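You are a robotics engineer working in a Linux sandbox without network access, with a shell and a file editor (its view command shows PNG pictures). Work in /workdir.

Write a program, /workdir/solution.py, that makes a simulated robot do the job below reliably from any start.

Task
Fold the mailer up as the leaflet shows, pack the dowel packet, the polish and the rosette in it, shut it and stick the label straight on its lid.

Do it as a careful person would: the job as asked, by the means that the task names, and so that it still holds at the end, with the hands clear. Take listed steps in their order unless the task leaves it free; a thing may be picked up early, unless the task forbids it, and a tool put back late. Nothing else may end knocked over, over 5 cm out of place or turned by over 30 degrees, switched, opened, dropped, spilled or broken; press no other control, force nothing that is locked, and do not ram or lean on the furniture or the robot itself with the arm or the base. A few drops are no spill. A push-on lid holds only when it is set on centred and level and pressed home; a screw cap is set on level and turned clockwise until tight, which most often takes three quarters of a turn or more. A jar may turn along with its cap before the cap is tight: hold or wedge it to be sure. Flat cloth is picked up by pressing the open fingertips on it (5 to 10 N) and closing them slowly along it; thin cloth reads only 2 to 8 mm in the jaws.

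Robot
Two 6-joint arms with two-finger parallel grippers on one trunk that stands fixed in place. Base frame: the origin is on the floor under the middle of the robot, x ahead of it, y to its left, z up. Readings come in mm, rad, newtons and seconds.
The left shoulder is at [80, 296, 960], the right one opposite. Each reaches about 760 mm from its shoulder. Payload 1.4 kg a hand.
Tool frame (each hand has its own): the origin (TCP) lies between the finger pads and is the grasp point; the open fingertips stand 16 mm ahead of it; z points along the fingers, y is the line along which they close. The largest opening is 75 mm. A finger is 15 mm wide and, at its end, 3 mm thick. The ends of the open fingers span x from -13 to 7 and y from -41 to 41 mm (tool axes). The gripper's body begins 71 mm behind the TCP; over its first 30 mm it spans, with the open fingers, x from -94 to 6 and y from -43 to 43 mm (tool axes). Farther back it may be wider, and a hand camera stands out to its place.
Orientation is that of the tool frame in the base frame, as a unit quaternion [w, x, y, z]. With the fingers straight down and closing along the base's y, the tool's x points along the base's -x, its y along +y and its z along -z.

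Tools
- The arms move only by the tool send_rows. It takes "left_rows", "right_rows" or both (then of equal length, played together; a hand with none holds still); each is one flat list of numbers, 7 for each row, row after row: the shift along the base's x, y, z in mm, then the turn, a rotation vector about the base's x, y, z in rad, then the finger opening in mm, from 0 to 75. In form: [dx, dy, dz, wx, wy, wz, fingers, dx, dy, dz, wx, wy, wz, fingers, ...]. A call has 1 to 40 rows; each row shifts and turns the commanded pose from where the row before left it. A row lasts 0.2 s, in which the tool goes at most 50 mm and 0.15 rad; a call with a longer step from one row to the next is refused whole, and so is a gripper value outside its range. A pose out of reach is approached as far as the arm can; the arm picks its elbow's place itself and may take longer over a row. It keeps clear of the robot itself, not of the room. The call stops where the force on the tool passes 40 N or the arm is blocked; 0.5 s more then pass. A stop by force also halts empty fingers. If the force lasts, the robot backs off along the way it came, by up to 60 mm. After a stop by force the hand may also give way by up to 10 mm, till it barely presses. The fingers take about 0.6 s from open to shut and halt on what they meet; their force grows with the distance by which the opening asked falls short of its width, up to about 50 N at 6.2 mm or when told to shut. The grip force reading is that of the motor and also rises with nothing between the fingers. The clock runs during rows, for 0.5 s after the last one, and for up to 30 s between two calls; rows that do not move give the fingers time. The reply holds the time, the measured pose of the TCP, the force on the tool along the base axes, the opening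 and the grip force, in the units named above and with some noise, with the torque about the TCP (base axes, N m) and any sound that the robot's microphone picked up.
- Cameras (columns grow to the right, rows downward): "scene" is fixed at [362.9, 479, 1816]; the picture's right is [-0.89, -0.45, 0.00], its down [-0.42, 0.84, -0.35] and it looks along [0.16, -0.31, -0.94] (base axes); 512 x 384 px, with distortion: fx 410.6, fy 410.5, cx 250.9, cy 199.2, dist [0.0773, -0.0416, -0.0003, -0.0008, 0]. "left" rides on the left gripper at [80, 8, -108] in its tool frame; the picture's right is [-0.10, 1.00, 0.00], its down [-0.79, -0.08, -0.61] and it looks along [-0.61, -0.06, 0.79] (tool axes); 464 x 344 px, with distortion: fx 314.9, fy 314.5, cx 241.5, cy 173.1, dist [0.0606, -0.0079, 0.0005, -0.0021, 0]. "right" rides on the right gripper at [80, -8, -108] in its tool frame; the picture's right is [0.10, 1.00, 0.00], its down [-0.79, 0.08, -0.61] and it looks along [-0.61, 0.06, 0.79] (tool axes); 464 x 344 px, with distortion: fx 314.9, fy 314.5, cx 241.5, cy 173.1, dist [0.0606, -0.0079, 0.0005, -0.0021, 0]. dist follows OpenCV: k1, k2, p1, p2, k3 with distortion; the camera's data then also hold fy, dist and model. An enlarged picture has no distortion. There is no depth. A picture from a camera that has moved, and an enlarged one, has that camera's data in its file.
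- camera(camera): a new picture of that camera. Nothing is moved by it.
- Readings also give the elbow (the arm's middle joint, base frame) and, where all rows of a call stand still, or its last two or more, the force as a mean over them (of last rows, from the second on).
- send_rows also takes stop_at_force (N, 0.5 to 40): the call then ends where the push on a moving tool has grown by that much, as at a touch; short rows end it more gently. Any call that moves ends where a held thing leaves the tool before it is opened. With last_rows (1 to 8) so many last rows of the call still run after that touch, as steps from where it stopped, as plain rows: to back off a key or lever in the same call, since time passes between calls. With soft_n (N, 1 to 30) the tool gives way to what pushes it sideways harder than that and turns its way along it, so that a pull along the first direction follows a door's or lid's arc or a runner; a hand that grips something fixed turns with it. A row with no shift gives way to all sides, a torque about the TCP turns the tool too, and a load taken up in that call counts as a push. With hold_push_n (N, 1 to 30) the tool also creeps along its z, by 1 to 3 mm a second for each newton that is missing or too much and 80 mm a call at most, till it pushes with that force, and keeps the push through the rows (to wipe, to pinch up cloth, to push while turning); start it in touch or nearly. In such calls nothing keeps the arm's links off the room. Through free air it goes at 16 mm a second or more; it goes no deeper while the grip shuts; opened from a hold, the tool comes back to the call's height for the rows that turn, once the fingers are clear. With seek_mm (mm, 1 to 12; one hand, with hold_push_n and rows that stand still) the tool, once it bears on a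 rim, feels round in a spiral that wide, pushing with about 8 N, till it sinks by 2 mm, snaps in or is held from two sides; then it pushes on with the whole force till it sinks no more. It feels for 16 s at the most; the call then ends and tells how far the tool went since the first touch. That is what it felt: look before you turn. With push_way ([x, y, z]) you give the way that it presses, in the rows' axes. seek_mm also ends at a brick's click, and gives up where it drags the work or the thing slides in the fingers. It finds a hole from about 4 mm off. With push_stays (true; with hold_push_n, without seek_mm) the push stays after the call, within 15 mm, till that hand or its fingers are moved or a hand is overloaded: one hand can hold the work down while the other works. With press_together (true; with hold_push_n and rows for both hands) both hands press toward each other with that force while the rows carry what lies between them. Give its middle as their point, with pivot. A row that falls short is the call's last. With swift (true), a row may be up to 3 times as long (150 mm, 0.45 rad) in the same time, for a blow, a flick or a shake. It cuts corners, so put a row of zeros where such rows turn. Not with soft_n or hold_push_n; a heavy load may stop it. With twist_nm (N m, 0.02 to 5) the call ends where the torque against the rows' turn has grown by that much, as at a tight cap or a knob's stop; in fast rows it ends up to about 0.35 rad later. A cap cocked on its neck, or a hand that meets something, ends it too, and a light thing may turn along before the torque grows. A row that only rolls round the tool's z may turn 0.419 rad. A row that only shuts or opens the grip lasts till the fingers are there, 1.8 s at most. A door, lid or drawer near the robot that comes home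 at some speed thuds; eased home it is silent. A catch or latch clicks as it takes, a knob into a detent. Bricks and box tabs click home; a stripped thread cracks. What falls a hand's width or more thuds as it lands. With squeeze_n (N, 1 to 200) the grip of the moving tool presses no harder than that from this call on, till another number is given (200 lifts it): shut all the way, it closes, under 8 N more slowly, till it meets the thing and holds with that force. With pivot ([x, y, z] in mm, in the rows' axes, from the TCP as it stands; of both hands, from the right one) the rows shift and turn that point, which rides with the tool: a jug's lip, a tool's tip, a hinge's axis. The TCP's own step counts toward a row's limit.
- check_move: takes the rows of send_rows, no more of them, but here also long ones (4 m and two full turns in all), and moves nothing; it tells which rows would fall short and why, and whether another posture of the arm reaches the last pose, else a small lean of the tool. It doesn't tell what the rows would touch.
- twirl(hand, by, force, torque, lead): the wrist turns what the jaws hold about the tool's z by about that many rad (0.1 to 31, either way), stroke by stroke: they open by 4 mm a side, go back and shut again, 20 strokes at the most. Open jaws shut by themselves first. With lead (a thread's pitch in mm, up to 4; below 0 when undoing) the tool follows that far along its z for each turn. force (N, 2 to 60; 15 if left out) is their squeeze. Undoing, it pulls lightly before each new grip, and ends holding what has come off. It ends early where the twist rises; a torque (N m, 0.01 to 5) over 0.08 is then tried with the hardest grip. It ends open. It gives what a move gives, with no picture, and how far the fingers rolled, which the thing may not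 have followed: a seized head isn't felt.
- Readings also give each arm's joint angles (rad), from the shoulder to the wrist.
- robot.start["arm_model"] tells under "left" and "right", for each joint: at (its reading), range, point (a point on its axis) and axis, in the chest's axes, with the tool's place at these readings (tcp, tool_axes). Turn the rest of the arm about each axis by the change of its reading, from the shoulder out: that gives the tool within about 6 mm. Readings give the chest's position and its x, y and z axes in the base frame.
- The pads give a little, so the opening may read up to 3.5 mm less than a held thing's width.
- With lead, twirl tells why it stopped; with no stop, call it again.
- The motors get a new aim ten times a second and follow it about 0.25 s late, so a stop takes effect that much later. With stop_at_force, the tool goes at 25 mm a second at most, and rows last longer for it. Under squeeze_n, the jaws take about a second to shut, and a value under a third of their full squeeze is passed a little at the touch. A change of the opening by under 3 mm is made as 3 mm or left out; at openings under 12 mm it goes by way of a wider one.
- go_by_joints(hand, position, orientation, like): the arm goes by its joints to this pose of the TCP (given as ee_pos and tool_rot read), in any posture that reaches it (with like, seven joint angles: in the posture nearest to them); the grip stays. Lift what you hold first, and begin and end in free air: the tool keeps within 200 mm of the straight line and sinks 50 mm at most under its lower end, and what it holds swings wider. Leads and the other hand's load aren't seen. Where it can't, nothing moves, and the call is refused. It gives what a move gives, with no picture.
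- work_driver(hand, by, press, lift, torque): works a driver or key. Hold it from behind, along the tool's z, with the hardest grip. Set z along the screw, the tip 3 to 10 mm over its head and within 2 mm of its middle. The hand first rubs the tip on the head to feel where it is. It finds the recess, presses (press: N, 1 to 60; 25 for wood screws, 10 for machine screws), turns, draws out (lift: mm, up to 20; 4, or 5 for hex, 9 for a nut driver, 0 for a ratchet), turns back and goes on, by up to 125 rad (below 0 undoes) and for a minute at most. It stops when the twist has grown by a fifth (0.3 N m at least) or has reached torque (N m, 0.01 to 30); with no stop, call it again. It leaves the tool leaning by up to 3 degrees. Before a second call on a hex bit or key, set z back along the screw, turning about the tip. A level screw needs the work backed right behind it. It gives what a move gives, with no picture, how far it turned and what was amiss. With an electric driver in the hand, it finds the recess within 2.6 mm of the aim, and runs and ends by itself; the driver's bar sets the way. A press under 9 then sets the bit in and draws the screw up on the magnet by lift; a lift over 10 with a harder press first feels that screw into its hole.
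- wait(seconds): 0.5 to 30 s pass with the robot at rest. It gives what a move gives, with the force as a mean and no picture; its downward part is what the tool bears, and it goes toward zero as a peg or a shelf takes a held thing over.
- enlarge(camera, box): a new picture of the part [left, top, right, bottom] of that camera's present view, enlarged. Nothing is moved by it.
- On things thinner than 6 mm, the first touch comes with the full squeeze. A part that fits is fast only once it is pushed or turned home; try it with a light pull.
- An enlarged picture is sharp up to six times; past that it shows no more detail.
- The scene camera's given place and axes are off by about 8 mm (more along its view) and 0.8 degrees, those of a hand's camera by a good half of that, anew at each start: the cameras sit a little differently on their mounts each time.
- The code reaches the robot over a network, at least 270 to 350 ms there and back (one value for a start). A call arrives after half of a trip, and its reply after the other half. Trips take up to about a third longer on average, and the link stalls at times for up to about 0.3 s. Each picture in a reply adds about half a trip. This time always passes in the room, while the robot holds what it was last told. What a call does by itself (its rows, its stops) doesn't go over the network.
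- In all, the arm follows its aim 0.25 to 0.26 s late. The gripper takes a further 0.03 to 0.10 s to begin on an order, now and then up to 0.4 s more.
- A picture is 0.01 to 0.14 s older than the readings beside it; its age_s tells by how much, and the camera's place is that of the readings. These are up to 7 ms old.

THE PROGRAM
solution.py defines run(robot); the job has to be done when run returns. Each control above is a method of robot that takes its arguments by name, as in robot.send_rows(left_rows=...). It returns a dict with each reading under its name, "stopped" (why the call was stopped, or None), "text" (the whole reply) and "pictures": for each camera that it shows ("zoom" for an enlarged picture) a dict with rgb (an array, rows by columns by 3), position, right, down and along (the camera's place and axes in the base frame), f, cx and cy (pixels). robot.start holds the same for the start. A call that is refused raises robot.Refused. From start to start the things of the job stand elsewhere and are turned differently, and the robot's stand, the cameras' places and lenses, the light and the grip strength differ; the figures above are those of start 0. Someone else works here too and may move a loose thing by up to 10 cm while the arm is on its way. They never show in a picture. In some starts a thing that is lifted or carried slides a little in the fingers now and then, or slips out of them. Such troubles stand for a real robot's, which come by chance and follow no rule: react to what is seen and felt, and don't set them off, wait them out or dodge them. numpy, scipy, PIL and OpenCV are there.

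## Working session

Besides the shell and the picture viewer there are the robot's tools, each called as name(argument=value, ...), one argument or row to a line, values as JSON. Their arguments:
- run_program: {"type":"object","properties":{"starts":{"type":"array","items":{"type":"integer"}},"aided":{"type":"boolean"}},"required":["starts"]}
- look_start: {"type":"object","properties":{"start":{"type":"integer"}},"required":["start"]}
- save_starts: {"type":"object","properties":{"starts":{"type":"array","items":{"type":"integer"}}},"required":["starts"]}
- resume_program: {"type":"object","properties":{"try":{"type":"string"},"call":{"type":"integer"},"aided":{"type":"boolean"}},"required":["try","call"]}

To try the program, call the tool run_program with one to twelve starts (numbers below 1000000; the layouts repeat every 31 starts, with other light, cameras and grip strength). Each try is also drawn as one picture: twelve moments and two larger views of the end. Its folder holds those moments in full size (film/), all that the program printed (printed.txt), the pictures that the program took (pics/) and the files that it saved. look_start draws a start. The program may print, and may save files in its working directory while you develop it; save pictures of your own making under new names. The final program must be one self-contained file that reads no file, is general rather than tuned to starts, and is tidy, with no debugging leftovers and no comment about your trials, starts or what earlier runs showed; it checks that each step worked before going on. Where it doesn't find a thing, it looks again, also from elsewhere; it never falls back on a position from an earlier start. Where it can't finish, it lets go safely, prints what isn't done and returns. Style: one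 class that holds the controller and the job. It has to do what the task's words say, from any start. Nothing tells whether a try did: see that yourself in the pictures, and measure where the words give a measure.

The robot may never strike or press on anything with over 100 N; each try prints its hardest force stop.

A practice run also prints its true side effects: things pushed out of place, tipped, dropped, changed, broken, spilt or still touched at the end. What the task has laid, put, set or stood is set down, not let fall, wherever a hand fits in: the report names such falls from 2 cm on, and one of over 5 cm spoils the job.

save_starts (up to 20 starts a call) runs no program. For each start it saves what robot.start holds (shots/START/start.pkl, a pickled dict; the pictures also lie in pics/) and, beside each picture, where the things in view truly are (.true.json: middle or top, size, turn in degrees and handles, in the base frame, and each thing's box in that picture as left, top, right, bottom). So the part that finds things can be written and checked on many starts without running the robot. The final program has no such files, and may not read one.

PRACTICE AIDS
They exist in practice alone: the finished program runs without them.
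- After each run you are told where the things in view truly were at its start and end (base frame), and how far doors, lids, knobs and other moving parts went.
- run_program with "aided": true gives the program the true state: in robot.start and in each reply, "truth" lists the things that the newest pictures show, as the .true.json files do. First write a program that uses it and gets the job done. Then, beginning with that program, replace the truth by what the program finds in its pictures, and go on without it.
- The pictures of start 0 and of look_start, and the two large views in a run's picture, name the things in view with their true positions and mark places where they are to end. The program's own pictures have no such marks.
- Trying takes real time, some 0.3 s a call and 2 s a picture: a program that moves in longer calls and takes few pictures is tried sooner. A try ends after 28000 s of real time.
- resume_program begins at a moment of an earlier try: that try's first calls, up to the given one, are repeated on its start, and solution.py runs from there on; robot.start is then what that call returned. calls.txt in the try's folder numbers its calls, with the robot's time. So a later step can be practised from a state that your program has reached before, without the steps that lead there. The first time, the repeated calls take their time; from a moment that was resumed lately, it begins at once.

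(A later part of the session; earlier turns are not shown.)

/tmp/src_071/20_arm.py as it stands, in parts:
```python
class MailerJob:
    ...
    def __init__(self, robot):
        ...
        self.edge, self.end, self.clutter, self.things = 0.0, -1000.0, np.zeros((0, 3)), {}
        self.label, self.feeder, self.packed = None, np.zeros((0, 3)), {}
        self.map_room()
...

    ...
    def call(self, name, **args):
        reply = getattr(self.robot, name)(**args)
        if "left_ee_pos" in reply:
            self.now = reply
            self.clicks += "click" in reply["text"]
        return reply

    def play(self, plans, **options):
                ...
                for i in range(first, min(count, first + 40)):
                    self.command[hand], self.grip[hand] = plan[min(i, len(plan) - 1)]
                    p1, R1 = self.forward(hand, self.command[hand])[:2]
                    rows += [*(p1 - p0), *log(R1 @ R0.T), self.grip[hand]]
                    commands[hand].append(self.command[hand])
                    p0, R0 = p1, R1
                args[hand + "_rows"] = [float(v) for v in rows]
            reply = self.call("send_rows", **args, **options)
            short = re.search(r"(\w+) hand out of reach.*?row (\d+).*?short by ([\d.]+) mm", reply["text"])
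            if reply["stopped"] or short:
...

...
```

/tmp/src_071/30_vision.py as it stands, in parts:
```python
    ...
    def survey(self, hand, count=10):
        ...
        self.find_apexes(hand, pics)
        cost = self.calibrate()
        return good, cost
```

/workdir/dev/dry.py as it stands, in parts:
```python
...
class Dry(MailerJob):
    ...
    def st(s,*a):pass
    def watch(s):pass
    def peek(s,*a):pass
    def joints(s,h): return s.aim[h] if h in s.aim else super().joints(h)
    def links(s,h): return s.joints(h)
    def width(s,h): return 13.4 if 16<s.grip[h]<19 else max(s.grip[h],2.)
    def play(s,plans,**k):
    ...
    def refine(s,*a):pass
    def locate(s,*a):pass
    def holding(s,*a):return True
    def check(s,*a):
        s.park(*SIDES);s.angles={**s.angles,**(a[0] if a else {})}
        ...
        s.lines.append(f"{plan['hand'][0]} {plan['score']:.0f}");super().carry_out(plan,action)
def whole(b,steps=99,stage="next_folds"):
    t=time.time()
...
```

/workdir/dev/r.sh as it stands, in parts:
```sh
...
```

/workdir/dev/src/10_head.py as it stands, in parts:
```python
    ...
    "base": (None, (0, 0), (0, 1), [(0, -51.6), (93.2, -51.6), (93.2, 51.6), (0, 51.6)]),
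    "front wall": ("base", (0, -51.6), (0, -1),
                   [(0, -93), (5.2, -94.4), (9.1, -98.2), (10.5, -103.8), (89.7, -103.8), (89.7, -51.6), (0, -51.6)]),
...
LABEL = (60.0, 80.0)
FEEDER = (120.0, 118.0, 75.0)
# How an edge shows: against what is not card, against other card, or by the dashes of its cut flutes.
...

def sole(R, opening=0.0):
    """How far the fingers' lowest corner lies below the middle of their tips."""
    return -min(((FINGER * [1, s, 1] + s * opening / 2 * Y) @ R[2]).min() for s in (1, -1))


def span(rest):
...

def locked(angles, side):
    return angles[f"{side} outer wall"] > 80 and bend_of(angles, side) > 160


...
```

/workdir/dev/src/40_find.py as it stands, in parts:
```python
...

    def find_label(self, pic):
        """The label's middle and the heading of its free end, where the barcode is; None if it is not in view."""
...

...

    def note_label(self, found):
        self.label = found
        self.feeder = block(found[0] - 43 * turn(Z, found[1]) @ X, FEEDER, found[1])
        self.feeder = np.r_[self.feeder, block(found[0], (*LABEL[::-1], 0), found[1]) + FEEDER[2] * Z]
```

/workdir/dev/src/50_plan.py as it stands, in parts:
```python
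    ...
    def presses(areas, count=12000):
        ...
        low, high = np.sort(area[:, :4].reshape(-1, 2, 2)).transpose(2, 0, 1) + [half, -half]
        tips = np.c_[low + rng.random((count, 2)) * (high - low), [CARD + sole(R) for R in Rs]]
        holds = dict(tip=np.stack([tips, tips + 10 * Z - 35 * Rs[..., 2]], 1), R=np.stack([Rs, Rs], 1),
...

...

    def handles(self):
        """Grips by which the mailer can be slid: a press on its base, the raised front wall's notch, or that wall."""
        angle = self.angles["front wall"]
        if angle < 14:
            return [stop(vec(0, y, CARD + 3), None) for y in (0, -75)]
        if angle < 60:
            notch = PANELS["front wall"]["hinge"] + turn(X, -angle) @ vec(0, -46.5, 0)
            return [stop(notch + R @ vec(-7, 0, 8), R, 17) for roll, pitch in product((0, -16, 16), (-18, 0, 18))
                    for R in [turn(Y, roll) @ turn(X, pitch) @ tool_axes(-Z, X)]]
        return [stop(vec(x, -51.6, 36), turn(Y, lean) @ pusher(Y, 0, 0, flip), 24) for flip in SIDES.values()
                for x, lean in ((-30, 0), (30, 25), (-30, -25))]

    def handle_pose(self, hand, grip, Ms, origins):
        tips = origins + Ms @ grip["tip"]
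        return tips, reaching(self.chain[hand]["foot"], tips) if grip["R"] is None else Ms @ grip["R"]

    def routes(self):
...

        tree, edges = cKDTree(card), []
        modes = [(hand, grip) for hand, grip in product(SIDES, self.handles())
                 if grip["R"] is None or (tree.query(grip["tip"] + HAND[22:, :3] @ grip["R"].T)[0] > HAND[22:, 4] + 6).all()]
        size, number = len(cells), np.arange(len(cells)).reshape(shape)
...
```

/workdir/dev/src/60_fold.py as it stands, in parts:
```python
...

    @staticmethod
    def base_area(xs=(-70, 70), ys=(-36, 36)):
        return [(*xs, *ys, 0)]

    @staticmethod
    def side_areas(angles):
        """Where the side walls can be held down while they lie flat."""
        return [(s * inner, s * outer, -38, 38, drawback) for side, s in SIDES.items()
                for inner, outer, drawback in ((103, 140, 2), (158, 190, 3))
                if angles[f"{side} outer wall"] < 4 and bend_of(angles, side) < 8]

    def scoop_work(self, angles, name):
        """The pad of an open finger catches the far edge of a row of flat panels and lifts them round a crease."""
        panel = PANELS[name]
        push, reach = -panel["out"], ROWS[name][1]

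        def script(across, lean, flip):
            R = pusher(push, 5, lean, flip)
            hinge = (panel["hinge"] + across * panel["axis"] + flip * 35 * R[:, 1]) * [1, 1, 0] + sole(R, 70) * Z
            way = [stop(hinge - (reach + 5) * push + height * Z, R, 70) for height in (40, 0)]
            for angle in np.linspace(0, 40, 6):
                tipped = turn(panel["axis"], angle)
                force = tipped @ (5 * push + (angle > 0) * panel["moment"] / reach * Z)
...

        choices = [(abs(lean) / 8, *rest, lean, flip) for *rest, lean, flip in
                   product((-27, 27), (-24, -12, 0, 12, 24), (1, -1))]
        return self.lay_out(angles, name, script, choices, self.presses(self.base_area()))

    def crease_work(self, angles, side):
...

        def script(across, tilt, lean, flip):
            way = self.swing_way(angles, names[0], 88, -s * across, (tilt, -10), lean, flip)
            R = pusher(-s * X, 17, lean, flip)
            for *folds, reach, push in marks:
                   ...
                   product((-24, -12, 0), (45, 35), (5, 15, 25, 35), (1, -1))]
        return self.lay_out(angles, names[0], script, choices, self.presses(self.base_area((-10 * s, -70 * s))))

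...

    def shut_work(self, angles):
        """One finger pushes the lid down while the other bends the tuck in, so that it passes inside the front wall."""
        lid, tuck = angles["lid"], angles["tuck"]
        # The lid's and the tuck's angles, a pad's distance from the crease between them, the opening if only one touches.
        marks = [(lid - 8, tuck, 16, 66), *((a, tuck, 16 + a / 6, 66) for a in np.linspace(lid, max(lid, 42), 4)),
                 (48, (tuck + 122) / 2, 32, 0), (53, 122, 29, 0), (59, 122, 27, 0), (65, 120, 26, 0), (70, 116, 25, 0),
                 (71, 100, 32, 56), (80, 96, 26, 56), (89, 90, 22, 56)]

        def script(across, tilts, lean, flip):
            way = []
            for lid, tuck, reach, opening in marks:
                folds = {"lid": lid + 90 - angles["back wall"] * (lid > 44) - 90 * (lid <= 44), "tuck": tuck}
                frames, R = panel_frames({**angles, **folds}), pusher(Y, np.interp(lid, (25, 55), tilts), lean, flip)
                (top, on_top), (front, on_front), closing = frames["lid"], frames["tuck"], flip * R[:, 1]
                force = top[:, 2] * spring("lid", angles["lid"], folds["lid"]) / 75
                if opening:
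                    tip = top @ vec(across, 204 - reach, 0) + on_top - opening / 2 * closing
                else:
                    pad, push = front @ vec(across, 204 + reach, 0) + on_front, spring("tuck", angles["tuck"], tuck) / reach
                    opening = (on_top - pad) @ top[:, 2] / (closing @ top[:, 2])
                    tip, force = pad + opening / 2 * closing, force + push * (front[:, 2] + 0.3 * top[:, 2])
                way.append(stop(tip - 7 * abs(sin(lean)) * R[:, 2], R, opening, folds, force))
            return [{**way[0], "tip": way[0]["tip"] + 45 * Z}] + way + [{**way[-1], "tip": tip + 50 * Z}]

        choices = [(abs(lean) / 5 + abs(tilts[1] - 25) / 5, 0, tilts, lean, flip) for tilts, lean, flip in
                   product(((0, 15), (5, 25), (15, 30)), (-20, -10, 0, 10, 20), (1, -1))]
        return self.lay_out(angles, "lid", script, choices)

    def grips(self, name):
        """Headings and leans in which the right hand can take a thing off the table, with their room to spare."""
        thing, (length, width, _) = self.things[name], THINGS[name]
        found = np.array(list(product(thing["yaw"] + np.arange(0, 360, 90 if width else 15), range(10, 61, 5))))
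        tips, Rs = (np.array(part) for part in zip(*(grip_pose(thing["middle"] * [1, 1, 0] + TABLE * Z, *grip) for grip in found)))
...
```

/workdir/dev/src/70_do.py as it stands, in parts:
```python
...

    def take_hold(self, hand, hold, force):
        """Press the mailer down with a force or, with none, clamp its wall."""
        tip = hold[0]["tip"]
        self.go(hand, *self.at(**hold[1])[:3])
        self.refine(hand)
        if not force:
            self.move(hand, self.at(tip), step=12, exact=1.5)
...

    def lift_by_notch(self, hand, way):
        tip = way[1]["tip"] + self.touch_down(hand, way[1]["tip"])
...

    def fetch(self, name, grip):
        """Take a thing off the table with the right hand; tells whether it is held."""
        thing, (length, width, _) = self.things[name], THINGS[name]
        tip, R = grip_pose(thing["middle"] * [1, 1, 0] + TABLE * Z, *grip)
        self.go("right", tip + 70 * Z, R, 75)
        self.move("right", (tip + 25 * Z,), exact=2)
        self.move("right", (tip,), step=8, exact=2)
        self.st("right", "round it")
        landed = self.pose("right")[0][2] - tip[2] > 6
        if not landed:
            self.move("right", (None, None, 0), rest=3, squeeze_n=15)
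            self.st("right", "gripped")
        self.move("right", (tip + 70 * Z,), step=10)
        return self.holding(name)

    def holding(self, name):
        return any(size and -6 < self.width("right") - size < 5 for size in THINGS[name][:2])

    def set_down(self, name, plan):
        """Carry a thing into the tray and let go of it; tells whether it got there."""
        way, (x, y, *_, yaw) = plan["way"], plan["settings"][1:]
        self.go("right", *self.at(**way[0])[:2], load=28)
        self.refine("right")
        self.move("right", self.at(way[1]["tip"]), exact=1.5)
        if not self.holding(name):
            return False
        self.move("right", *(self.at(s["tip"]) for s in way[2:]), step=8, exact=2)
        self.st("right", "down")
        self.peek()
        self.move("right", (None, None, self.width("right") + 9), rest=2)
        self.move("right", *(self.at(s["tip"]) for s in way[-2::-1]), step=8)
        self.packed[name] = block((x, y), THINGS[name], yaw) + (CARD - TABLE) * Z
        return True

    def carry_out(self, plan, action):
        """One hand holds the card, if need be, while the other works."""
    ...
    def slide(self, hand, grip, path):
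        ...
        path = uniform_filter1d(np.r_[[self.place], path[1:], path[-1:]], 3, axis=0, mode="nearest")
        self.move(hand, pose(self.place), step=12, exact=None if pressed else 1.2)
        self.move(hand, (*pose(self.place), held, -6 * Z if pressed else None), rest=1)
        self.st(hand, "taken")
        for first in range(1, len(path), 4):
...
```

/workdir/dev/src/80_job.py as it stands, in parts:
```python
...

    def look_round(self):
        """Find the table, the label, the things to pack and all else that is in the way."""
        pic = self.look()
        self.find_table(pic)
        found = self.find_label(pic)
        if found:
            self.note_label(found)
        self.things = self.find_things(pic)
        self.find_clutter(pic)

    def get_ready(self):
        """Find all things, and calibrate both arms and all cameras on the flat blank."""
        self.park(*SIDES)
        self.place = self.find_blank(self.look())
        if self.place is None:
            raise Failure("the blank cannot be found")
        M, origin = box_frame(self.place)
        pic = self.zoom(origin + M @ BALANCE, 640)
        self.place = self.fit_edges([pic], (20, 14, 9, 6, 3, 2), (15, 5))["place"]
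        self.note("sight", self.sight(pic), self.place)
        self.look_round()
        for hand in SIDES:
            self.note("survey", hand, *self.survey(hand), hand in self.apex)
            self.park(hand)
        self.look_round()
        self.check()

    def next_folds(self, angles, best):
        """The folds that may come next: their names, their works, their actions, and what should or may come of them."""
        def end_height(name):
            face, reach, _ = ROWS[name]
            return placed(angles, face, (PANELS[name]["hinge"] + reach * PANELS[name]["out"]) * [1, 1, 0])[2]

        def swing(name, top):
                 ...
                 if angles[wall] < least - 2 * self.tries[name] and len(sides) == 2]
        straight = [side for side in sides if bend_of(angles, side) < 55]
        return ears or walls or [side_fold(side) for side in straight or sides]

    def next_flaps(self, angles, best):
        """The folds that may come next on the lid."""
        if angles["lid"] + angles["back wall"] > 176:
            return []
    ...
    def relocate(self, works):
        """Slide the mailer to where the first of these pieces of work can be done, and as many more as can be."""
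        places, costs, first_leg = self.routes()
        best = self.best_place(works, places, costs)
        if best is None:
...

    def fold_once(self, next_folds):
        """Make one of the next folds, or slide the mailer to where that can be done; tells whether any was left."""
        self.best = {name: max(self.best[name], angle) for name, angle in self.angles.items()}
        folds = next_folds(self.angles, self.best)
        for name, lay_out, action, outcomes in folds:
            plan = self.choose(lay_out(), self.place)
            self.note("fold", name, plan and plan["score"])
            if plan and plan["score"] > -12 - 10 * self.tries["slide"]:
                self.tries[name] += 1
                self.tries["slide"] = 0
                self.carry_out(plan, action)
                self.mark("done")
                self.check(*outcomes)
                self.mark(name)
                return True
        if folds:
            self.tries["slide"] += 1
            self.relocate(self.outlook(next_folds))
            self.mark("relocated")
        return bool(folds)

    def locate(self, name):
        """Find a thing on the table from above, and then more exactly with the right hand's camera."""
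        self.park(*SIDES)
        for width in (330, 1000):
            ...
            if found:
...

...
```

```bash
cd /workdir/dev; cat > /tmp/e.py <<'EOF'
from ed import *
# ---- gap tuning
fn('50_plan.py','lay_out','''
    def lay_out(self, angles, creases, script, choices, holds=None):
        """All ways to work on some creases, one for each (drawback, settings), and all holds for the other hand.

        Ways in which the fingers come near card that these creases do not carry count as worse."""
        ways = [script(*settings) for _, *settings in choices]
        cards = [card_points({**angles, **s["folds"]}) for s in ways[0]]
        work = {key: np.array([[s[key] for s in way] for way in ways], float) for key in ("tip", "R", "opening", "force")}
        gap, carried = np.full(len(ways), 7.0), np.any([RIDES[name] for name in creases], 0)[SOURCE]
        for i, card in enumerate(cards):
            card = cKDTree(card[~carried & (card[:, 2] > 2 * CARD)])
            for s in (1, -1):
                finger = FINGER * [1, s, 1] + work["opening"][:, i, None, None] * s * Y / 2
                finger = work["tip"][:, i, None] + finger @ work["R"][:, i].transpose(0, 2, 1)
                gap = np.minimum(gap, card.query(finger, distance_upper_bound=7)[0].min(1))
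        return dict(work, settings=choices, ways=ways, cards=[cKDTree(card) for card in cards], hands=list(SIDES), gap=gap,
                    cost=[choice[0] for choice in choices] + (7 - gap) ** 2, holds=holds and self.clear_of(*holds, cards))
''')
f='60_fold.py'
sub(f,'self.lay_out(angles, name,','self.lay_out(angles, [name],',0)
sub(f,'self.lay_out(angles, names[0], script, choices, self.presses(self.base_area((-10 * s, -70 * s))))','self.lay_out(angles, row_and_ears(side), script, choices, self.presses(self.base_area((-10 * s, -70 * s))))',2)
for n in ('front wall','tuck','lid','base'): sub(f,f'self.lay_out(angles, "{n}",',f'self.lay_out(angles, ["{n}"],')
sub('10_head.py','''def locked(''','''def row_and_ears(side):
    return [f"{side} {part}" for part in ("outer wall", "back ear", "front ear")]


def locked(''')
fn('10_head.py','sole','''
def sole(R, opening=0.0):
    """How far the fingers' lowest corner lies below the middle of their tips, for one or many sets of axes."""
    return -(np.concatenate([FINGER * [1, s, 1] + s * opening / 2 * Y for s in (1, -1)]) @ R[..., 2, :].T).min(0)
''')
sub('50_plan.py','[CARD + sole(R) for R in Rs]]','CARD + sole(Rs)]')
# ---- scoop variants
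sub(f,'''        def script(across, lean, flip):
            R = pusher(push, 5, lean, flip)
            hinge''','''        def script(across, tilt, lean, flip):
            R = pusher(push, tilt, lean, flip)
            hinge''')
sub(f,'''        choices = [(abs(lean) / 8, *rest, lean, flip) for *rest, lean, flip in
                   product((-27, 27), (-24, -12, 0, 12, 24), (1, -1))]''','''        choices = [(abs(lean) / 8 + (tilt - 5) / 6, across, tilt, lean, flip) for across, tilt, lean, flip in
                   product((-27, 27), (5, 14), (-24, -12, 0, 12, 24), (1, -1))]''')
# ---- lean back
fn(f,'upright','''
    @staticmethod
    def upright(angles):
        """How far the back wall may rise without bringing the wings into the way of a side wall that is still straight."""
        straight = any(bend_of(angles, side) < 55 for side in SIDES)
        return max(89 - 0.53 * angles["lid"], 80) if straight else 90

    def lean_work(self, angles):
        """A back wall that has risen too far is pushed back by way of its lid."""
        def script(across, tilt, lean, flip):
            R, way = pusher(Y, tilt, lean, flip), []
            for share in np.linspace(-0.1, 1, 6):
                folds = {"back wall": angles["back wall"] + share * (self.upright(angles) - 18 - angles["back wall"]),
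                         "lid": angles["lid"] - 9 * share}
                tip, normal = touching({**angles, **folds}, "lid", vec(across, 185, CARD), R, 0)
                way.append(stop(tip, R, 0, folds, abs(share) * normal))
            return [stop(way[0]["tip"] - 12 * Y - back * R[:, 2], R) for back in (45, 0)] + way

        choices = [(abs(lean) / 10 + abs(across) / 40, across, tilt, lean, flip)
                   for across, tilt, lean, flip in product((-45, 0, 45), (35, 45, 55), (-30, -15, 0, 15, 30), (1, -1))]
        return self.lay_out(angles, ["lid"], script, choices, self.presses(self.base_area() + self.side_areas(angles)))
''')
# ---- shut
fn(f,'shut_work','''
    def shut_work(self, angles):
        """The fingers straddle the crease between lid and tuck and bring it down, the tuck bent in to pass the front wall."""
        upright = 90 - angles["back wall"]
        start = angles["lid"] - upright
        # The lid's and the tuck's angles, a pad's distance from the crease between them, and the slack in the jaws.
        marks = [(start, angles["tuck"], 22, 8), (start + 6, angles["tuck"] + 6, 22, 4)]
        marks += [(a, np.interp(a, (25, 41, 53, 62, 70), (106, 117, 122, 122, 116)), np.interp(a, (25, 48, 70), (24, 30, 25)), 0)
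                  for a in np.linspace(np.clip(start + 12, 25, 62), 70, 8)]
        marks += [(71, 100, 32, None), (80, 96, 26, None), (89, 90, 22, None)]

        def script(tilts, lean, flip):
            way = []
            for lid, tuck, reach, slack in marks:
                folds = {"lid": lid + upright, "tuck": tuck}
                frames, R = panel_frames({**angles, **folds}), pusher(Y, np.interp(lid, (20, 55), tilts), lean, flip)
                (top, on_top), (front, on_front), closing = frames["lid"], frames["tuck"], flip * R[:, 1]
                force = top[:, 2] * spring("lid", angles["lid"], folds["lid"]) / 75
                if slack is None:
                    opening, tip = 56, top @ vec(0, 204 - reach, 0) + on_top - 28 * closing
                else:
                    pad, push = front @ vec(0, 204 + reach, 0) + on_front, spring("tuck", angles["tuck"], tuck) / reach
                    opening = (on_top - pad) @ top[:, 2] / (closing @ top[:, 2]) + slack
                    tip, force = pad + opening / 2 * closing, force + push * (front[:, 2] + 0.3 * top[:, 2])
                way.append(stop(tip - 7 * abs(sin(lean)) * R[:, 2], R, opening, folds, force))
            above = [{**way[0], "tip": way[0]["tip"] + height * Z, "force": 0 * Z} for height in (45, 8)]
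            return above + way + [{**way[-1], "tip": tip + 50 * Z}]

        choices = [(abs(lean) / 5 + abs(tilts[1] - 25) / 5 + (tilts[0] + 10) / 5, tilts, lean, flip) for tilts, lean, flip in
                   product(((-10, 15), (-10, 25), (0, 15), (0, 25)), (-20, -10, 0, 10, 20), (1, -1))]
        return self.lay_out(angles, ["lid"], script, choices)
''')
add(f,'''
    def peel_way(self, tilt, lean, flip):
        """The fingertips' places on their way round the label's free end and up off the feeder, and the hand's axes."""
        middle, yaw = self.label
        inward = -turn(Z, yaw) @ X
        marks = np.array([(-45, 45), (-30, 0), (0, 0), (9, 22), (15, 36), (21, 50), (21, 85)])
        return middle + (LABEL[1] / 2 - OVERHANG) * inward + marks @ [inward, Z], pusher(inward, tilt, lean, flip)

    @staticmethod
    def lay_way(side, grip, reach=OVERHANG, aside=0.0, skew=0.0):
        """The label's far edge goes onto the lid, the rest is lowered round that edge, and the open jaws draw back."""
        ahead, R = side * Y, pusher(side * Y, 52, grip[1] + skew, grip[2])
        far = LABEL_SPOT + LABEL[1] / 2 * ahead - aside * cross(Z, ahead)
        tips = [far + reach * (Z * sin(slope) - ahead * cos(slope)) + height * Z
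                for slope, height in ((38, 60), (38, 22), (38, 0), (23, 0), (11, 0), (3, 0))]
        opened = tips[-1] + 8 * grip[2] * R[:, 1]
        return [stop(tip, R) for tip in tips] + [stop(opened - back * ahead + up * Z, R, 16)
                                                 for back, up in ((0, 0), (30, 0), (50, 45))]

    def label_work(self, angles):
        """The hand that best reaches the label on its feeder lays it on the lid, from the front or from behind."""
        grips = []
        for hand, *grip in product(SIDES, (44, 52, 60), (-20, 0, 20), (1, -1)):
            q, slack = self.solve(hand, *self.peel_way(*grip))
            gaps = self.gaps(self.balls(hand, q, 34.0), cKDTree(card_points(angles)), self.place)[:, 22:]
            spare = min(gaps.min(), 80 * slack.min() - 4, 10)
            if spare > 0:
                grips.append((10 - spare + abs(grip[0] - 52) / 4 + abs(grip[1]) / 5, hand, grip))
        if not grips:
            raise Failure("the label is out of reach")
        hand = min(grips)[1]
        choices = [(drawback, side, grip) for drawback, other, grip in grips for side in (1, -1) if other == hand]
        return dict(self.lay_out(angles, ["base"], self.lay_way, choices), hands=[hand])

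    def dab_work(self, angles):
        """Both fingertips press the label down, from one end to the other."""
        def script(side, lean, flip):
            R = pusher(X, 0, lean, flip)
            tips = [LABEL_SPOT + side * y * Y + sole(R) * Z for y in (30, 10, -10, -30)]
            return [stop(tip, R, 28) for tip in (tips[0] + 45 * Z, *tips, tips[-1] + 45 * Z)]

        choices = [(abs(lean) / 10 + (side < 0), side, lean, flip)
                   for side, lean, flip in product((1, -1), range(-45, 46, 15), (1, -1))]
        return self.lay_out(angles, ["base"], script, choices)
''')
sub('10_head.py','''FEEDER = (''','''# Where the label's middle goes, and how far it stands out from the fingertips that hold it.
LABEL_SPOT = np.array([25.0, 2.0, 56.0])
OVERHANG = 66.0
FEEDER = (''')
# ---- handles
fn('50_plan.py','handles','''
    def handles(self):
        """Grips by which the mailer can be slid: a press on it, the fingers spread in the notch, or the front wall."""
        angle = self.angles["front wall"]
        if self.angles["lid"] + self.angles["back wall"] > 165:
            return [stop(vec(0, 0, LABEL_SPOT[2] + 3), None)]
        if angle < 14:
            notches = [stop(vec(0, -105, 4), pusher(X, 0, lean, flip), 18) for lean, flip in product((-2, -12), (1, -1))]
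            return [stop(vec(0, y, CARD + 3), None) for y in (0, -75)] + notches * (angle < 5)
        if angle < 60:
            notch = PANELS["front wall"]["hinge"] + turn(X, -angle) @ vec(0, -46.5, 0)
            return [stop(notch + R @ vec(-7, 0, 8), R, 17) for roll, pitch in product((0, -16, 16), (-18, 0, 18))
                    for R in [turn(Y, roll) @ turn(X, pitch) @ tool_axes(-Z, X)]]
        return [stop(vec(x, -51.6, 36), turn(Y, lean) @ pusher(Y, 0, 0, flip), 24) for flip in SIDES.values()
                for x, lean in ((-30, 0), (30, 25), (-30, -25))]
''')
f='70_do.py'
fn(f,'lift_by_notch','''
    def spread_in_notch(self, hand, tip):
        """Set the shut fingers on the table in the flat front wall's notch and spread them; tells how much higher they are."""
        self.move(hand, self.at(tip + self.touch_down(hand, tip), None, 18, vec(0, 1.5, -4)), step=3, rest=2)
        self.st(hand, "spread")
        self.closeup(hand)
        return (self.tip(hand)[2] - tip[2]) * Z

    def lift_by_notch(self, hand, way):
        lift = self.spread_in_notch(hand, way[1]["tip"])
        way = [{**s, "tip": s["tip"] + lift} for s in way]
        self.follow(hand, way[3:])
        self.closeup(hand)
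        self.peek()
        self.move(hand, *(self.at(**{**s, "force": None}) for s in way[-2:4:-1]))
        self.move(hand, (None, None, 0), rest=1)
        self.move(hand, self.at(self.tip(hand) + vec(0, -25, 25)))
''')
sub(f,'''        self.move(hand, pose(self.place), step=12, exact=None if pressed else 1.2)
        self.move(hand, (*pose(self.place), held, -6 * Z if pressed else None), rest=1)
''','''        if spread and grip["tip"][2] < 5:
            grip = {**grip, "tip": grip["tip"] + self.spread_in_notch(hand, grip["tip"] * [1, 1, 0])}
        else:
            self.move(hand, pose(self.place), step=12, exact=None if pressed else 1.2)
        self.move(hand, (*pose(self.place), held, -6 * Z if pressed else None), rest=1)
''')
fn(f,'fetch','''
    def fetch(self, name, grip):
        """Take a thing off the table with the right hand, unless it has been moved; tells whether it is held."""
        middle = self.things[name]["middle"]
        tip, R = grip_pose(middle * [1, 1, 0] + TABLE * Z, *grip)
        self.go("right", tip + 70 * Z, R, 75)
        seen = self.find_things(self.look("right")).get(name)
        self.note("before", name, seen and (seen["middle"] - middle).round(1))
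        if np.linalg.norm(seen["middle"] - middle) > 9 if seen else self.tries[f"pack the {name}"] < 3:
            return False
        self.move("right", (tip + 25 * Z,), exact=2)
        self.move("right", (tip,), step=8, exact=2)
        self.st("right", "round it")
        if self.pose("right")[0][2] - tip[2] < 6:
            self.move("right", (None, None, 0), rest=3, squeeze_n=15)
            self.st("right", "gripped")
        if not self.holding(name):
            self.move("right", (None, None, 75), rest=1, squeeze_n=200)
        self.move("right", (tip + 70 * Z,), step=10)
        return self.holding(name)

    def put_back(self, thing, grip):
        tip, R = grip_pose(thing["middle"] * [1, 1, 0] + TABLE * Z, *grip)
        self.go("right", tip + 70 * Z, R, load=28)
        self.move("right", (tip,), step=8, exact=2)
        self.move("right", (None, None, 75), rest=2, squeeze_n=200)
        self.move("right", (tip + 70 * Z,))
''')
sub(f,'''        self.move("right", (None, None, self.width("right") + 9), rest=2)''','''        self.move("right", (None, None, self.width("right") + 9), rest=2, squeeze_n=200)''')
fn(f,'carry_out','''
    def peel(self, hand, grip):
        """Take the label by its free end and peel it off the feeder; tells whether it is off."""
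        tips, R = self.peel_way(*grip)
        self.go(hand, tips[0], R, 34)
        self.move(hand, (tips[1],), exact=2)
        self.move(hand, (tips[2],), step=8, exact=1.5)
        self.move(hand, (None, None, 0), rest=3, squeeze_n=200)
        self.st(hand, "pinched")
        self.move(hand, *((tip,) for tip in tips[3:]), step=5)
        self.st(hand, "peeled")
        left = self.find_label(self.zoom(self.label[0], 330))
        return self.width(hand) > 0.15 or left is None or np.linalg.norm(left[0] - self.label[0]) > 10

    def lay(self, hand, side, grip):
        """Carry the label to the lid, see how it sits in the fingers, and lay it on."""
        way = self.lay_way(side, grip)
        self.go(hand, *self.at(**way[0])[:2], load=70)
        self.refine(hand)
        self.move(hand, self.at(**way[1]), exact=1.5)
        way = self.lay_way(side, grip, *self.held_label(hand, side))
        self.move(hand, self.at(**way[1]), exact=1.5)
        self.peek()
        for s in way[2:6]:
            self.move(hand, self.at(**s), step=5, exact=None if s is way[5] else 2)
        self.peek()
        self.move(hand, self.at(**way[6]), step=3, rest=2)
        self.move(hand, self.at(**way[7]), step=3)
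        self.move(hand, self.at(**way[8]))

    def dab(self, hand, way):
        for s in way[1:-1]:
            self.move(hand, self.at(s["tip"] + 8 * Z), exact=3)
            self.move(hand, *(self.at(s["tip"], force=-force * Z) for force in (0, 3, 5)), step=4, rest=3)
            self.st(hand, "dab")
            self.move(hand, self.at(s["tip"] + 12 * Z), step=6)
        self.move(hand, self.at(**way[-1]))

    def carry_out(self, plan, action):
        """One hand holds the card, if need be, while the other works."""
        hand, hold = plan["hand"], plan.get("hold")
        self.note("plan", hand, plan["settings"], plan["score"], *((hold[0]["tip"], hold[0]["R"][:, 2], hold[0]["R"][:, 1], hold[0]["opening"], plan["press"]) if hold else ()))
        self.park(*SIDES)
        if hold:
            self.go(OTHER[hand], *self.at(**hold[1])[:3])
            self.refine(OTHER[hand])
        try:
            if hold:
                self.take_hold(OTHER[hand], hold[0]["tip"], plan["press"])
                self.st(OTHER[hand], "hold")
            self.go(hand, *self.at(**plan["way"][0])[:3])
            self.refine(hand)
            action(hand, plan["way"])
            self.park(hand)
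        finally:
            if hold:
                self.let_go(OTHER[hand], hold)
''')
sub(f,'''    def take_hold(self, hand, hold, force):
        """Press the mailer down with a force or, with none, clamp its wall."""
        tip = hold[0]["tip"]
        self.go(hand, *self.at(**hold[1])[:3])
        self.refine(hand)
''','''    def take_hold(self, hand, tip, force):
        """Press the mailer down with a force or, with none, clamp its wall."""
''')
# ---- vision
f='40_find.py'
fn(f,'find_label','''
    def find_label(self, pic, height=FEEDER[2]):
        """The label's middle and the heading of its free end, where the barcode is; None if it is not in view."""
        light, red, yellow = self.tints(pic)
        paper = (light > 0.55) & (np.hypot(red, yellow) < 0.2) & (pic["hidden"] == 0)
        best = (12, None)
        for contour in blobs(paper):
            points = hull(on_plane(hull(contour), pic, TABLE + height)[:, :2])
            middle, size, yaw = cv2.minAreaRect(points)
            misfit = np.linalg.norm(np.sort(size) - LABEL) + 50 * (1 - cv2.contourArea(points) / (np.prod(size) + 1))
            if misfit < best[0] and middle[0] > self.edge - 30:
                best = misfit, (vec(*middle, TABLE + height), yaw + 90 * (size[0] < size[1]))
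        if best[1] is None:
            return None
        middle, yaw = best[1]
        strip = block(26 * X, (20, 36, 0))[:, :2]
        ends = [sample(light, project(np.c_[strip, 0 * strip[:, 0]] @ turn(Z, a).T + middle, pic)).mean()
                for a in (yaw, yaw + 180)]
        return middle, wrap(yaw + 180 * np.argmin(ends))

    def held_label(self, hand, side):
        """How far the held label's far edge lies ahead and to the left of the fingertips, and how far it is turned."""
        tip = self.pose(hand)[0]
        axes = box_frame(self.place)[0] @ tool_axes(vec(0, side * cos(43), -sin(43)), -side * X)
        pic = self.zoom(tip + 30 * axes[:, 2], 330)
        light, red, yellow = self.tints(pic)
        for contour in blobs((light > 0.55) & (np.hypot(red, yellow) < 0.2)):
            sights, eye = rays(contour * 1.0, pic) @ axes, (pic["at"] - tip) @ axes
            _, left, ahead = (eye - sights * eye[0] / sights[:, :1]).T
            far = ahead > ahead.max() - 12
            middle = (left[far].max() + left[far].min()) / 2
            if abs(np.ptp(left[far]) - LABEL[0]) < 5 and abs(middle) < 25 and abs(ahead.max() - OVERHANG) < 18:
                edge = far & (np.abs(left - middle) < 24)
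                slope, reach = np.polyfit(left[edge] - middle, ahead[edge], 1)
                skew = np.degrees(np.arctan(slope))
                self.note("held label", reach, middle, skew, np.ptp(left[far]))
                return *(turn(Z, skew) @ vec(reach, middle, 0))[:2], skew
        return OVERHANG, 0.0, 0.0
''')
f='45_inspect.py'
fn(f,'refine','''
    def check_unmoved(self):
        """Fail if the scene camera shows the mailer elsewhere than it is thought to be."""
        fit = self.fit_edges([self.zoom(box_frame(self.place)[1] + 30 * Z, 560)], (9, 6, 3, 2), (4, 1.5))
        self.note("unmoved?", fit["hit"].sum(), len(fit["hit"]), fit["place"] - self.place)
        if len(fit["hit"]) > 30 and (fit["hit"].mean() < 0.35 or np.linalg.norm((fit["place"] - self.place) * [1, 1, 2]) > 8):
            raise Failure("the mailer has been moved")

    def refine(self, hand):
        """Till a hand is parked, correct its calibration by how its own camera sees the mailer."""
        pic = self.look(hand)
        fit = self.fit_edges([pic], (14, 9, 6, 4, 3, 2))
        (eye, R), (M, origin), tip = fit["cameras"][0], box_frame(self.place), self.pose(hand)[0]
        error = origin + M @ (eye + R @ ((tip - pic["at"]) @ pic["R"])) - tip
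        self.note("refine", hand, error @ M, fit["hit"].sum(), len(fit["hit"]))
        if fit["hit"].sum() < max(20, 0.55 * len(fit["hit"])) or np.linalg.norm(error) > 9:
            return self.check_unmoved()
        self.fix[hand][6:9] += error
        self.corrected[hand] += error
''')
# ---- refused
sub('20_arm.py','''        reply = getattr(self.robot, name)(**args)
''','''        try:
            reply = getattr(self.robot, name)(**args)
        except self.robot.Refused as refusal:
            self.aim = {hand: self.links(hand) for hand in SIDES}
            raise Failure(f"the robot refused a call ({refusal})") from None
''')
sub('20_arm.py','''                    self.command[hand], self.grip[hand] = plan[min(i, len(plan) - 1)]
                    p1, R1 = self.forward(hand, self.command[hand])[:2]
                    rows += [*(p1 - p0), *log(R1 @ R0.T), self.grip[hand]]
                    commands[hand].append(self.command[hand])
''','''                    command, self.grip[hand] = plan[min(i, len(plan) - 1)]
                    p1, R1 = self.forward(hand, command)[:2]
                    rows += [*(p1 - p0), *log(R1 @ R0.T), self.grip[hand]]
                    commands[hand].append(command)
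''')
sub('20_arm.py','''            short = re.search(''','''            self.command.update({hand: commands[hand][-1] for hand in plans})
            short = re.search(''')
sub('/workdir/dev/wrap.py','''    def watch(s):''','''    def closeup(s,h):
        if getattr(s,'peeking',1): s.look(h,(170,110,310,215))
    def watch(s):''')
sub('/workdir/dev/dry.py','''    def watch(s):pass''','''    def watch(s):pass
    def closeup(s,*a):pass''')
EOF
./r.sh /tmp/e.py; sh build.sh; python3 -c "import job"; grep -n "move_both\|self.force(\|def force" src/*
```

```text
src/20_arm.py:137:    def force(self, hand):
src/20_arm.py:245:        return self.move_both({hand: stops}, step, exact, rest, **options)
src/20_arm.py:247:    def move_both(self, stops, step=15.0, exact=None, rest=0, **options):
```

```bash
cd /workdir/dev; cat > /tmp/e.py <<'EOF'
from ed import *
f='80_job.py'
fn(f,'look_round','''
    def look_round(self):
        """Find the things that are still to be packed, and all else that is in the way."""
        self.park(*SIDES)
        pic = self.look()
        if self.label is None:
            self.note_label(self.find_label(pic))
        self.things.update({name: thing for name, thing in self.find_things(pic).items() if name not in self.packed})
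        self.find_clutter(pic)
''')
sub('40_find.py','''    def note_label(self, found):
        self.label = found
        self.feeder = block(found[0] - 43 * turn(Z, found[1]) @ X, FEEDER, found[1])
        self.feeder = np.r_[self.feeder, block(found[0], (*LABEL[::-1], 0), found[1]) + FEEDER[2] * Z]''','''    def note_label(self, found):
        if found:
            middle, yaw = self.label = found
            self.feeder = np.r_[block(middle - 43 * turn(Z, yaw) @ X, FEEDER, yaw),
                                block(middle, (*LABEL[::-1], 0), yaw) + FEEDER[2] * Z]
            self.map_room()''')
fn(f,'get_ready','''
    def get_ready(self):
        """Find all things, and calibrate both arms and all cameras on the flat blank."""
        self.park(*SIDES)
        self.sightings, self.fix = [], {hand: ARM_USUAL.copy() for hand in SIDES}
        self.place = self.find_blank(self.look())
        if self.place is None:
            raise Failure("the blank cannot be found")
        M, origin = box_frame(self.place)
        pic = self.zoom(origin + M @ BALANCE, 640)
        self.place = self.fit_edges([pic], (20, 14, 9, 6, 3, 2), (15, 5))["place"]
        self.note("sight", self.sight(pic), self.place)
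        self.find_table(self.look())
        self.look_round()
        for hand in SIDES:
            self.survey(hand)
            self.park(hand)
            self.check_unmoved()
        self.label = None
        self.find_table(self.look())
        self.look_round()
        self.check()
''')
sub('30_vision.py','''        cost = self.calibrate()
        return good, cost''','''        cost = self.calibrate()
        self.note("survey", hand, good, cost, hand in self.apex)
        if good < count / 2:
            raise Failure(f"the {hand} camera does not make out the blank")''')
sub(f,'''        straight = [side for side in sides if bend_of(angles, side) < 55]
        return ears or walls or''','''        straight = [side for side in sides if bend_of(angles, side) < 55]
        failed = sum(self.tries[f"crease the {side} outer wall"] for side in straight)
        if straight and angles["back wall"] > self.upright(angles) + max(2.5 - 3 * failed, 0) + 2 * self.tries["lean the lid back"]:
            walls.append(fold("lean the lid back", partial(self.lean_work, angles), self.swing,
                              {"back wall": self.upright(angles) - 2}))
        return ears or walls or''')
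sub(f,'''        places, costs, first_leg = self.routes()
        best = self.best_place''','''        self.tries["slide"] += 1
        self.look_round()
        places, costs, first_leg = self.routes()
        best = self.best_place''')
fn(f,'fold_once','''
    def fold_once(self, next_folds):
        """Make one of the next folds, or slide the mailer to where that can be done; tells whether any was left."""
        self.best = {name: max(self.best[name], angle) for name, angle in self.angles.items()}
        folds = next_folds(self.angles, self.best)
        for name, lay_out, action, outcomes in folds:
            work = lay_out()
            work["cost"] += min(self.tries[name], 2) * self.rng.uniform(-2, 2, len(work["cost"]))
            plan = self.choose(work, self.place)
            self.note("fold", name, plan and plan["score"])
            if plan and plan["score"] > -12 - 10 * self.tries["slide"]:
                self.begin(name)
                self.carry_out(plan, action)
                self.mark("done")
                self.check(*outcomes)
                self.mark(name)
                return True
        if folds:
            self.relocate(self.outlook(next_folds))
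            self.mark("relocated")
        return bool(folds)

    def begin(self, name):
        """Count a try at something, and give up what never comes out right."""
        self.tries[name] += 1
        self.tries["slide"] = 0
        if self.tries[name] > 9:
            raise Failure(f"it does not work to {name}")
''')
fn(f,'locate','''
    def search(self, hand, find, near):
        """What a function finds in a hand's pictures: first where it is thought to be, then all over the table."""
        spots = [vec(self.edge + x, y, TABLE) for x, y in ((120, -330), (320, -330), (320, -110), (120, -110), (220, 110))]
        for spot in spots if near is None else [near, near, *spots]:
            q, _, Rs = self.views(hand, spot, 15, (220, 320))
            if len(q):
                self.travel(hand, q[np.argmin(4 * Rs[:, 2, 2] + np.abs(q - self.aim[hand]).max(1))], 75)
                if found := find(self.look(hand)):
                    return found
        return None

    def locate(self, name):
        """Find a thing on the table from above, and then more exactly with the right hand's camera; tells whether it is there."""
        self.look_round()
        self.note("from above", name, name in self.things and (self.things[name]["middle"].round(1), self.things[name]["yaw"], self.things[name]["match"]))
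        found = self.search("right", lambda pic: self.find_things(pic).get(name), self.things.get(name, {}).get("middle"))
        self.note("from near", name, found and (found["middle"].round(1), found["yaw"], found["match"]), self.truth.get(name))
        if found:
            self.things[name] = found
            self.map_room()
        return bool(found)
''')
fn(f,'pack','''
    def pack(self, name):
        """One try at packing a thing; tells whether it is still to be packed."""
        if not self.locate(name):
            raise Failure(f"the {name} cannot be found")
        work = self.pack_work(self.angles, name)
        plan = self.choose(work, self.place)
        self.note("pack", name, plan and (plan["score"], plan["settings"]))
        if plan is None:
            self.relocate([work] + [self.pack_work(self.angles, other) for other in self.things if other != name])
            self.mark("relocated")
            return True
        self.begin(f"pack the {name}")
        grip = plan["settings"][5]
        if self.fetch(name, grip):
            thing = self.things.pop(name)
            self.map_room()
            try:
                self.set_down(name, plan)
            finally:
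                if name not in self.packed and self.holding(name):
                    self.put_back(thing, grip)
            self.check()
            self.mark("packed")
        return name not in self.packed

    def take_label(self):
        """One try at taking the label off its feeder, once the lid is within reach; tells whether it is still there."""
        self.look_round()
        if self.label:
            self.note_label(self.find_label(self.zoom(self.label[0], 330)))
        else:
            self.note_label(self.search("right", self.find_label, None))
        if not self.label:
            raise Failure("the label cannot be found")
        work = self.label_work(self.angles, *self.label_grips())
        plan = self.choose(work, self.place)
        if plan is None:
            self.relocate([work, self.dab_work(self.angles, LABEL_SPOT)])
            return True
        hand, grip = plan["hand"], plan["settings"][2]
        self.note("label", hand, plan["settings"], plan["score"], self.label, self.truth.get("label"))
        self.begin("take the label")
        self.note_label(self.search(hand, self.find_label, self.label[0]))
        self.note("near", self.label)
        if self.peel(hand, grip):
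            self.carried = {hand: grip}
        return not self.carried

    def lay_label(self):
        """One try at laying the label on the lid; tells whether it is still held."""
        (hand, grip), = self.carried.items()
        work = self.label_work(self.angles, hand, [(0, grip)])
        plan = self.choose(work, self.place)
        if plan is None:
            self.relocate([work])
        else:
            self.lay(hand, *plan["settings"][1:])
        return bool(self.carried)

    def label_on_lid(self):
        """The label's middle in the box's frame, and how far it is from straight."""
        self.check()
        M, origin = box_frame(self.place)
        found = self.find_label(self.zoom(origin + M @ LABEL_SPOT, 330), LABEL_SPOT[2])
        found = found or self.search("right", partial(self.find_label, height=LABEL_SPOT[2]), origin + M @ LABEL_SPOT)
        self.note("on lid", found and ((found[0] - origin) @ M, wrap(found[1] - self.place[2], 90)), self.truth.get("label"))
        if not found or (np.abs((found[0] - origin) @ M)[:2] > (70, 25)).any():
            raise Failure("the label is not on the lid")
        return (found[0] - origin) @ M, wrap(found[1] - self.place[2], 90)

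    def press_label(self):
        """One try at pressing the label on; tells whether that is still to be done."""
        work = self.dab_work(self.angles, self.label_on_lid()[0])
        plan = self.choose(work, self.place)
        if plan is None:
            self.relocate([work])
            return True
        self.carry_out(plan, self.dab)
        if abs(skew := self.label_on_lid()[1]) > 5:
            print(f"Not done: the label sits {abs(skew):.0f} degrees askew.")
        return False

    def persist(self, step):
        """Repeat a step while something is left of it; after a failure, take stock and try again."""
        failure, failures = None, 0
        while failures < 6:
            try:
                if failure and step != self.get_ready:
                    self.check()
                if self.tries["slide"] > 6:
                    raise Failure("the mailer cannot be slid to where the hands reach it")
                if not step():
                    return
                failure = None
            except Failure as error:
                failure, failures = error, failures + 1
                self.note("FAILURE", error, self.where(error))
        raise failure

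    def steps(self):
        return {"find the blank": self.get_ready, "fold up the tray": partial(self.fold_once, self.next_folds),
                **{f"pack the {name}": partial(self.pack, name) for name in THINGS},
                "shut the mailer": partial(self.fold_once, self.next_flaps), "take the label": self.take_label,
                "lay it on the lid": self.lay_label, "press it on": self.press_label}

    def run(self):
        steps = self.steps()
        try:
            for name in list(steps):
                self.persist(steps[name])
                del steps[name]
                self.mark("STEP " + name)
        except Failure as failure:
            print(f"Not done: {', '.join(steps)}, because {failure}.")
        for hand in self.away[::-1]:
            try:
                self.park(hand)
            except Failure as failure:
                print(f"Not done: clear the {hand} hand away, because {failure}.")


def run(robot):
    MailerJob(robot).run()
''')
f='60_fold.py'
fn(f,'label_work','''
    def label_grips(self):
        """The hand that best reaches the label on its feeder, and the grips in which it can take it, with their drawbacks."""
        found = []
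        for hand, *grip in product(SIDES, (44, 52, 60), (-20, 0, 20), (1, -1)):
            q, slack = self.solve(hand, *self.peel_way(*grip))
            gaps = self.gaps(self.balls(hand, q, 34.0), *self.surroundings(hand)[:2])[:, 22:]
            spare = min(gaps.min(), 80 * slack.min() - 4, 10)
            if spare > 0:
                found.append((10 - spare + abs(grip[0] - 52) / 4 + abs(grip[1]) / 5, hand, grip))
        if not found:
            raise Failure("the label is out of reach")
        return min(found)[1], [(drawback, grip) for drawback, hand, grip in found if hand == min(found)[1]]

    def label_work(self, angles, hand, grips):
        """A hand lays the label on the lid, from the front or from behind."""
        choices = [(drawback, side, grip) for drawback, grip in grips for side in (1, -1)]
        return dict(self.lay_out(angles, ["base"], self.lay_way, choices), hands=[hand])
''')
sub(f,'''    def dab_work(self, angles):''','''    def dab_work(self, angles, middle):''')
sub(f,'''tips = [LABEL_SPOT + side''','''tips = [middle + side''')
sub('70_do.py','''        self.move(hand, self.at(**way[6]), step=3, rest=2)
''','''        self.carried = {}
        self.move(hand, self.at(**way[6]), step=3, rest=2)
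''')
fn('70_do.py','set_down','''
    def set_down(self, name, plan):
        """Carry a thing into the tray and let go of it, unless it has slipped from the fingers."""
        way, (x, y, *_, yaw) = plan["way"], plan["settings"][1:]
        self.go("right", *self.at(**way[0])[:2], load=28)
        self.refine("right")
        self.move("right", self.at(way[1]["tip"]), exact=1.5)
        if not self.holding(name):
            return
        self.move("right", *(self.at(s["tip"]) for s in way[2:]), step=8, exact=2)
        self.st("right", "down")
        self.peek()
        self.packed[name] = block((x, y), THINGS[name], yaw) + (CARD - TABLE) * Z
        self.move("right", (None, None, self.width("right") + 9), rest=2, squeeze_n=200)
        self.move("right", *(self.at(s["tip"]) for s in way[-2::-1]), step=8)
''')
sub('20_arm.py','self.label, self.feeder, self.packed = None, np.zeros((0, 3)), {}','self.label, self.feeder, self.packed, self.carried = None, np.zeros((0, 3)), {}, {}')
sub('50_plan.py','for hand, grip in product(SIDES, self.handles())\n                 if grip["R"] is None or (tree.query(grip["tip"] + HAND[22:, :3] @ grip["R"].T)[0] > HAND[22:, 4] + 6).all()]',
 'for hand, grip in product(SIDES, self.handles()) if hand not in self.carried and (\n            grip["R"] is None or (tree.query(grip["tip"] + HAND[22:, :3] @ grip["R"].T)[0] > HAND[22:, 4] + 6).all())]')
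sub('45_inspect.py','''        for hand in SIDES:
            q, eyes, Rs = self.views''','''        for hand in sorted(SIDES.keys() - self.carried):
            q, eyes, Rs = self.views''')
w='/workdir/dev/wrap.py'
sub(w,"clicks=0,packed={})","clicks=0,packed={},carried={})")
sub(w,'''    def watch(s):''','''    def where(s,e): return [f.name for f in traceback.extract_tb(e.__traceback__)][1:]
    def watch(s):''')
d='/workdir/dev/dry.py'
sub(d,'''    def locate(s,*a):pass
    def holding(s,*a):return True
''','''    def locate(s,*a):return True
    def look_round(s):pass
    def check_unmoved(s):pass
    def search(s,h,find,near):
        s.find_things=lambda p:s.things;return MailerJob.search(s,h,lambda p:1,near) and s.label
    def find_things(s,p):return s.things
    def find_label(s,*a):return None
    def held_label(s,*a):return ()
    def label_on_lid(s):s.check();return LABEL_SPOT,0
    def where(s,e): return [f.name for f in traceback.extract_tb(e.__traceback__)][1:]
    def holding(s,*a):return s.grip['right']<1
    truth={}
''')
sub(d,"def width(s,h): return 13.4 if 16<s.grip[h]<19","def width(s,h): return 13.4 if 16<s.grip[h]<19")
s=open(d).read();i=s.index('def whole(')
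open(d,'w').write(s[:i]+'''def whole(b,first=1,last=99):
    t=time.time()
    try:
        for name,step in list(b.steps().items())[first:last]:
            more=True
            while more:
                legs=b.legs;n=len(b.lines);b.marked=''
                more=step()
                if len(b.lines)>n: print(f'  {short(b.marked)}:{b.lines[-1]}',end='',flush=True)
                elif b.tries['slide']: print(f' @{b.legs-legs}{b.place.round().astype(int).tolist()}',end='',flush=True)
                if b.tries['slide']>3: raise Failure('slides')
            print(f' <{short(name)}>',end='',flush=True)
    except Failure as e: print(' FAIL',e,traceback.format_exc() if not b.quiet else b.where(e),end='')
    print(f'  | {b.rows*.2:.0f}s cpu {time.time()-t:.0f}')
if __name__=='__main__':
    for a in sys.argv[1:]:
        print(a,end=' ')
        if ':' in a: r,n=a.split(':');whole(Dry(loadstate(r,int(n)),quiet=False))
        else: whole(Dry(world(int(a))))
''')
EOF
./r.sh /tmp/e.py; sh build.sh; sed -i 's/^from job import \*/from job import *\ndel run/' wrap.py; time ./r.sh dry.py 069:886 2>&1 | cut -c1-250 | tail -60
```

```text
069:886     fold roll the right outer wall -11.7
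    plan right (4.5, -24, 0, -25, 1) -11.7 [-23.6, 12.6, 8.0] [0.3, 0.7, -0.7] [-0.9, 0.4, -0.0] 0.0 15.0
  rtrow:r -12 <futt>    pack dowel packet None
    best 207.1 3 40
    target [423.3, 116.0, -95.6] ('left', 3, array([423.31295187, 116.02828336, -95.58133886]))
 @1[423, 116, -96]    pack dowel packet (np.float64(16.064071284554082), (np.float64(-1.2447406936901668), np.float64(2.2793573763758648), np.float64(-16.46549981987198), np.float64(-2.4580803385255585), np.float64(29.658397971799165), array([282,  3
    before dowel packet [0.0, 0.0, 0.0]
 <ptdp>    pack polish (np.float64(4.326083568965281), (np.float64(7.522796583952282), np.float64(36.84255068954634), np.float64(15.14222734879803), np.float64(1.165667327114638), np.float64(42.79387412416393), array([210,  45]), np.float64(-208.8343
    before polish [0.0, 0.0, 0.0]
 <ptp>    pack rosette (np.float64(5.448575085942567), (np.float64(9.551424914057433), np.float64(-24.805649281355617), np.float64(17.425082376297446), np.float64(-1.748199462791288), np.float64(46.227838228953814), array([270,  40]), np.float64(-271
    before rosette [0.0, 0.0, 0.0]
 <ptr>    fold fold the tuck 5.0
    plan right (7.0, 0, (20, 25), 30, -1) 5.0 [-66.0, 46.0, 94.5] [0.7, 0.1, -0.7] [0.0, -1.0, -0.1] 26.0 0.0
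  ftt:r 5    fold fold the left wing 4.8
    plan left (2.5, 35, (15, 35), 45) 4.8 [89.7, -28.0, 40.0] [0.0, 0.6, -0.8] [1.0, 0.0, 0.0] 26.0 0.0
  ftlw:l 5    fold fold the right wing 9.4
    plan right (2.333333333333333, 15, (0, 30), 45) 9.4 [-89.7, -28.0, 40.0] [0.0, 0.8, -0.6] [-1.0, 0.0, 0.0] 26.0 0.0
  ftrw:r 9    fold shut the lid 9.0
    plan left (6.0, (0, 25), -20, -1) 9.0
  stl:l 9 <stm>    label right (0.0, 1, [52, 0, -1]) 15.0 (array([ 582.80603027, -161.95866394,  815.        ]), np.float64(-150.14734077453613)) {'name': 'label', 'centre': [587.0, -159.0, 815.0], 'size': [60.0, 80.0, 0.0], 'yaw': -59.0, 'tilt': 0, 
    near (array([ 582.80603027, -161.95866394,  815.        ]), np.float64(-150.14734077453613))
 <ttl> <liotl>    plan left (0.0, 1, 0, -1) 15.0
  :l 15 <pio>  | 668s cpu 26
real	0m26.420s
user	0m25.897s
sys	0m0.439s
```

```bash
cd /workdir/dev; cat > /tmp/e.py <<'EOF'
from ed import *
w='/workdir/dev/wrap.py'
sub(w,'''        before={h:s.joints(h) for h in SIDES};r=super().call''','''        if s.now['time']>getattr(s,'cap',1e9): raise TimeoutError('cap')
        before={h:s.joints(h) for h in SIDES};r=super().call''')
sub(w,'''    def watch(s):''','''    def go_on(s,first,last=99,cap=1e9,most=9):
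        s.cap=s.now['time']+cap;s.most=most
        try:
            for name,step in list(s.steps().items())[first:last]:
                s.persist(step);s.mark('STEP '+name)
            s.park(*SIDES)
        except Exception: s.say(traceback.format_exc())
    def begin(s,name):
        super().begin(name)
        if s.tries[name]>getattr(s,'most',9): raise TimeoutError('tries '+name)
        s.watching=name in getattr(s,'watched',())
    def watch(s):''')
EOF
./r.sh /tmp/e.py; cat > ../solution.py <<'EOF'
import sys; sys.path.insert(0,'/workdir/dev')
from wrap import *
def run(robot):
    b=Dev(robot,('069',886));b.tries.clear()
    b.watched=('shut the lid','roll the right outer wall','fold the tuck','fold the left wing')
    b.go_on(1,cap=1500,most=2)
EOF
```

```text
(no output)
```

resume_program(
  try="069",
  call=886,
  aided=true,
)

```text
refused: try: one of 060_start20, 061_start20, 062_start20, 063_start20, 064_start20, 065_start20, 066_start20, 067_start20, 068_start20, 069_start20, 070_start20, 071_start20
```

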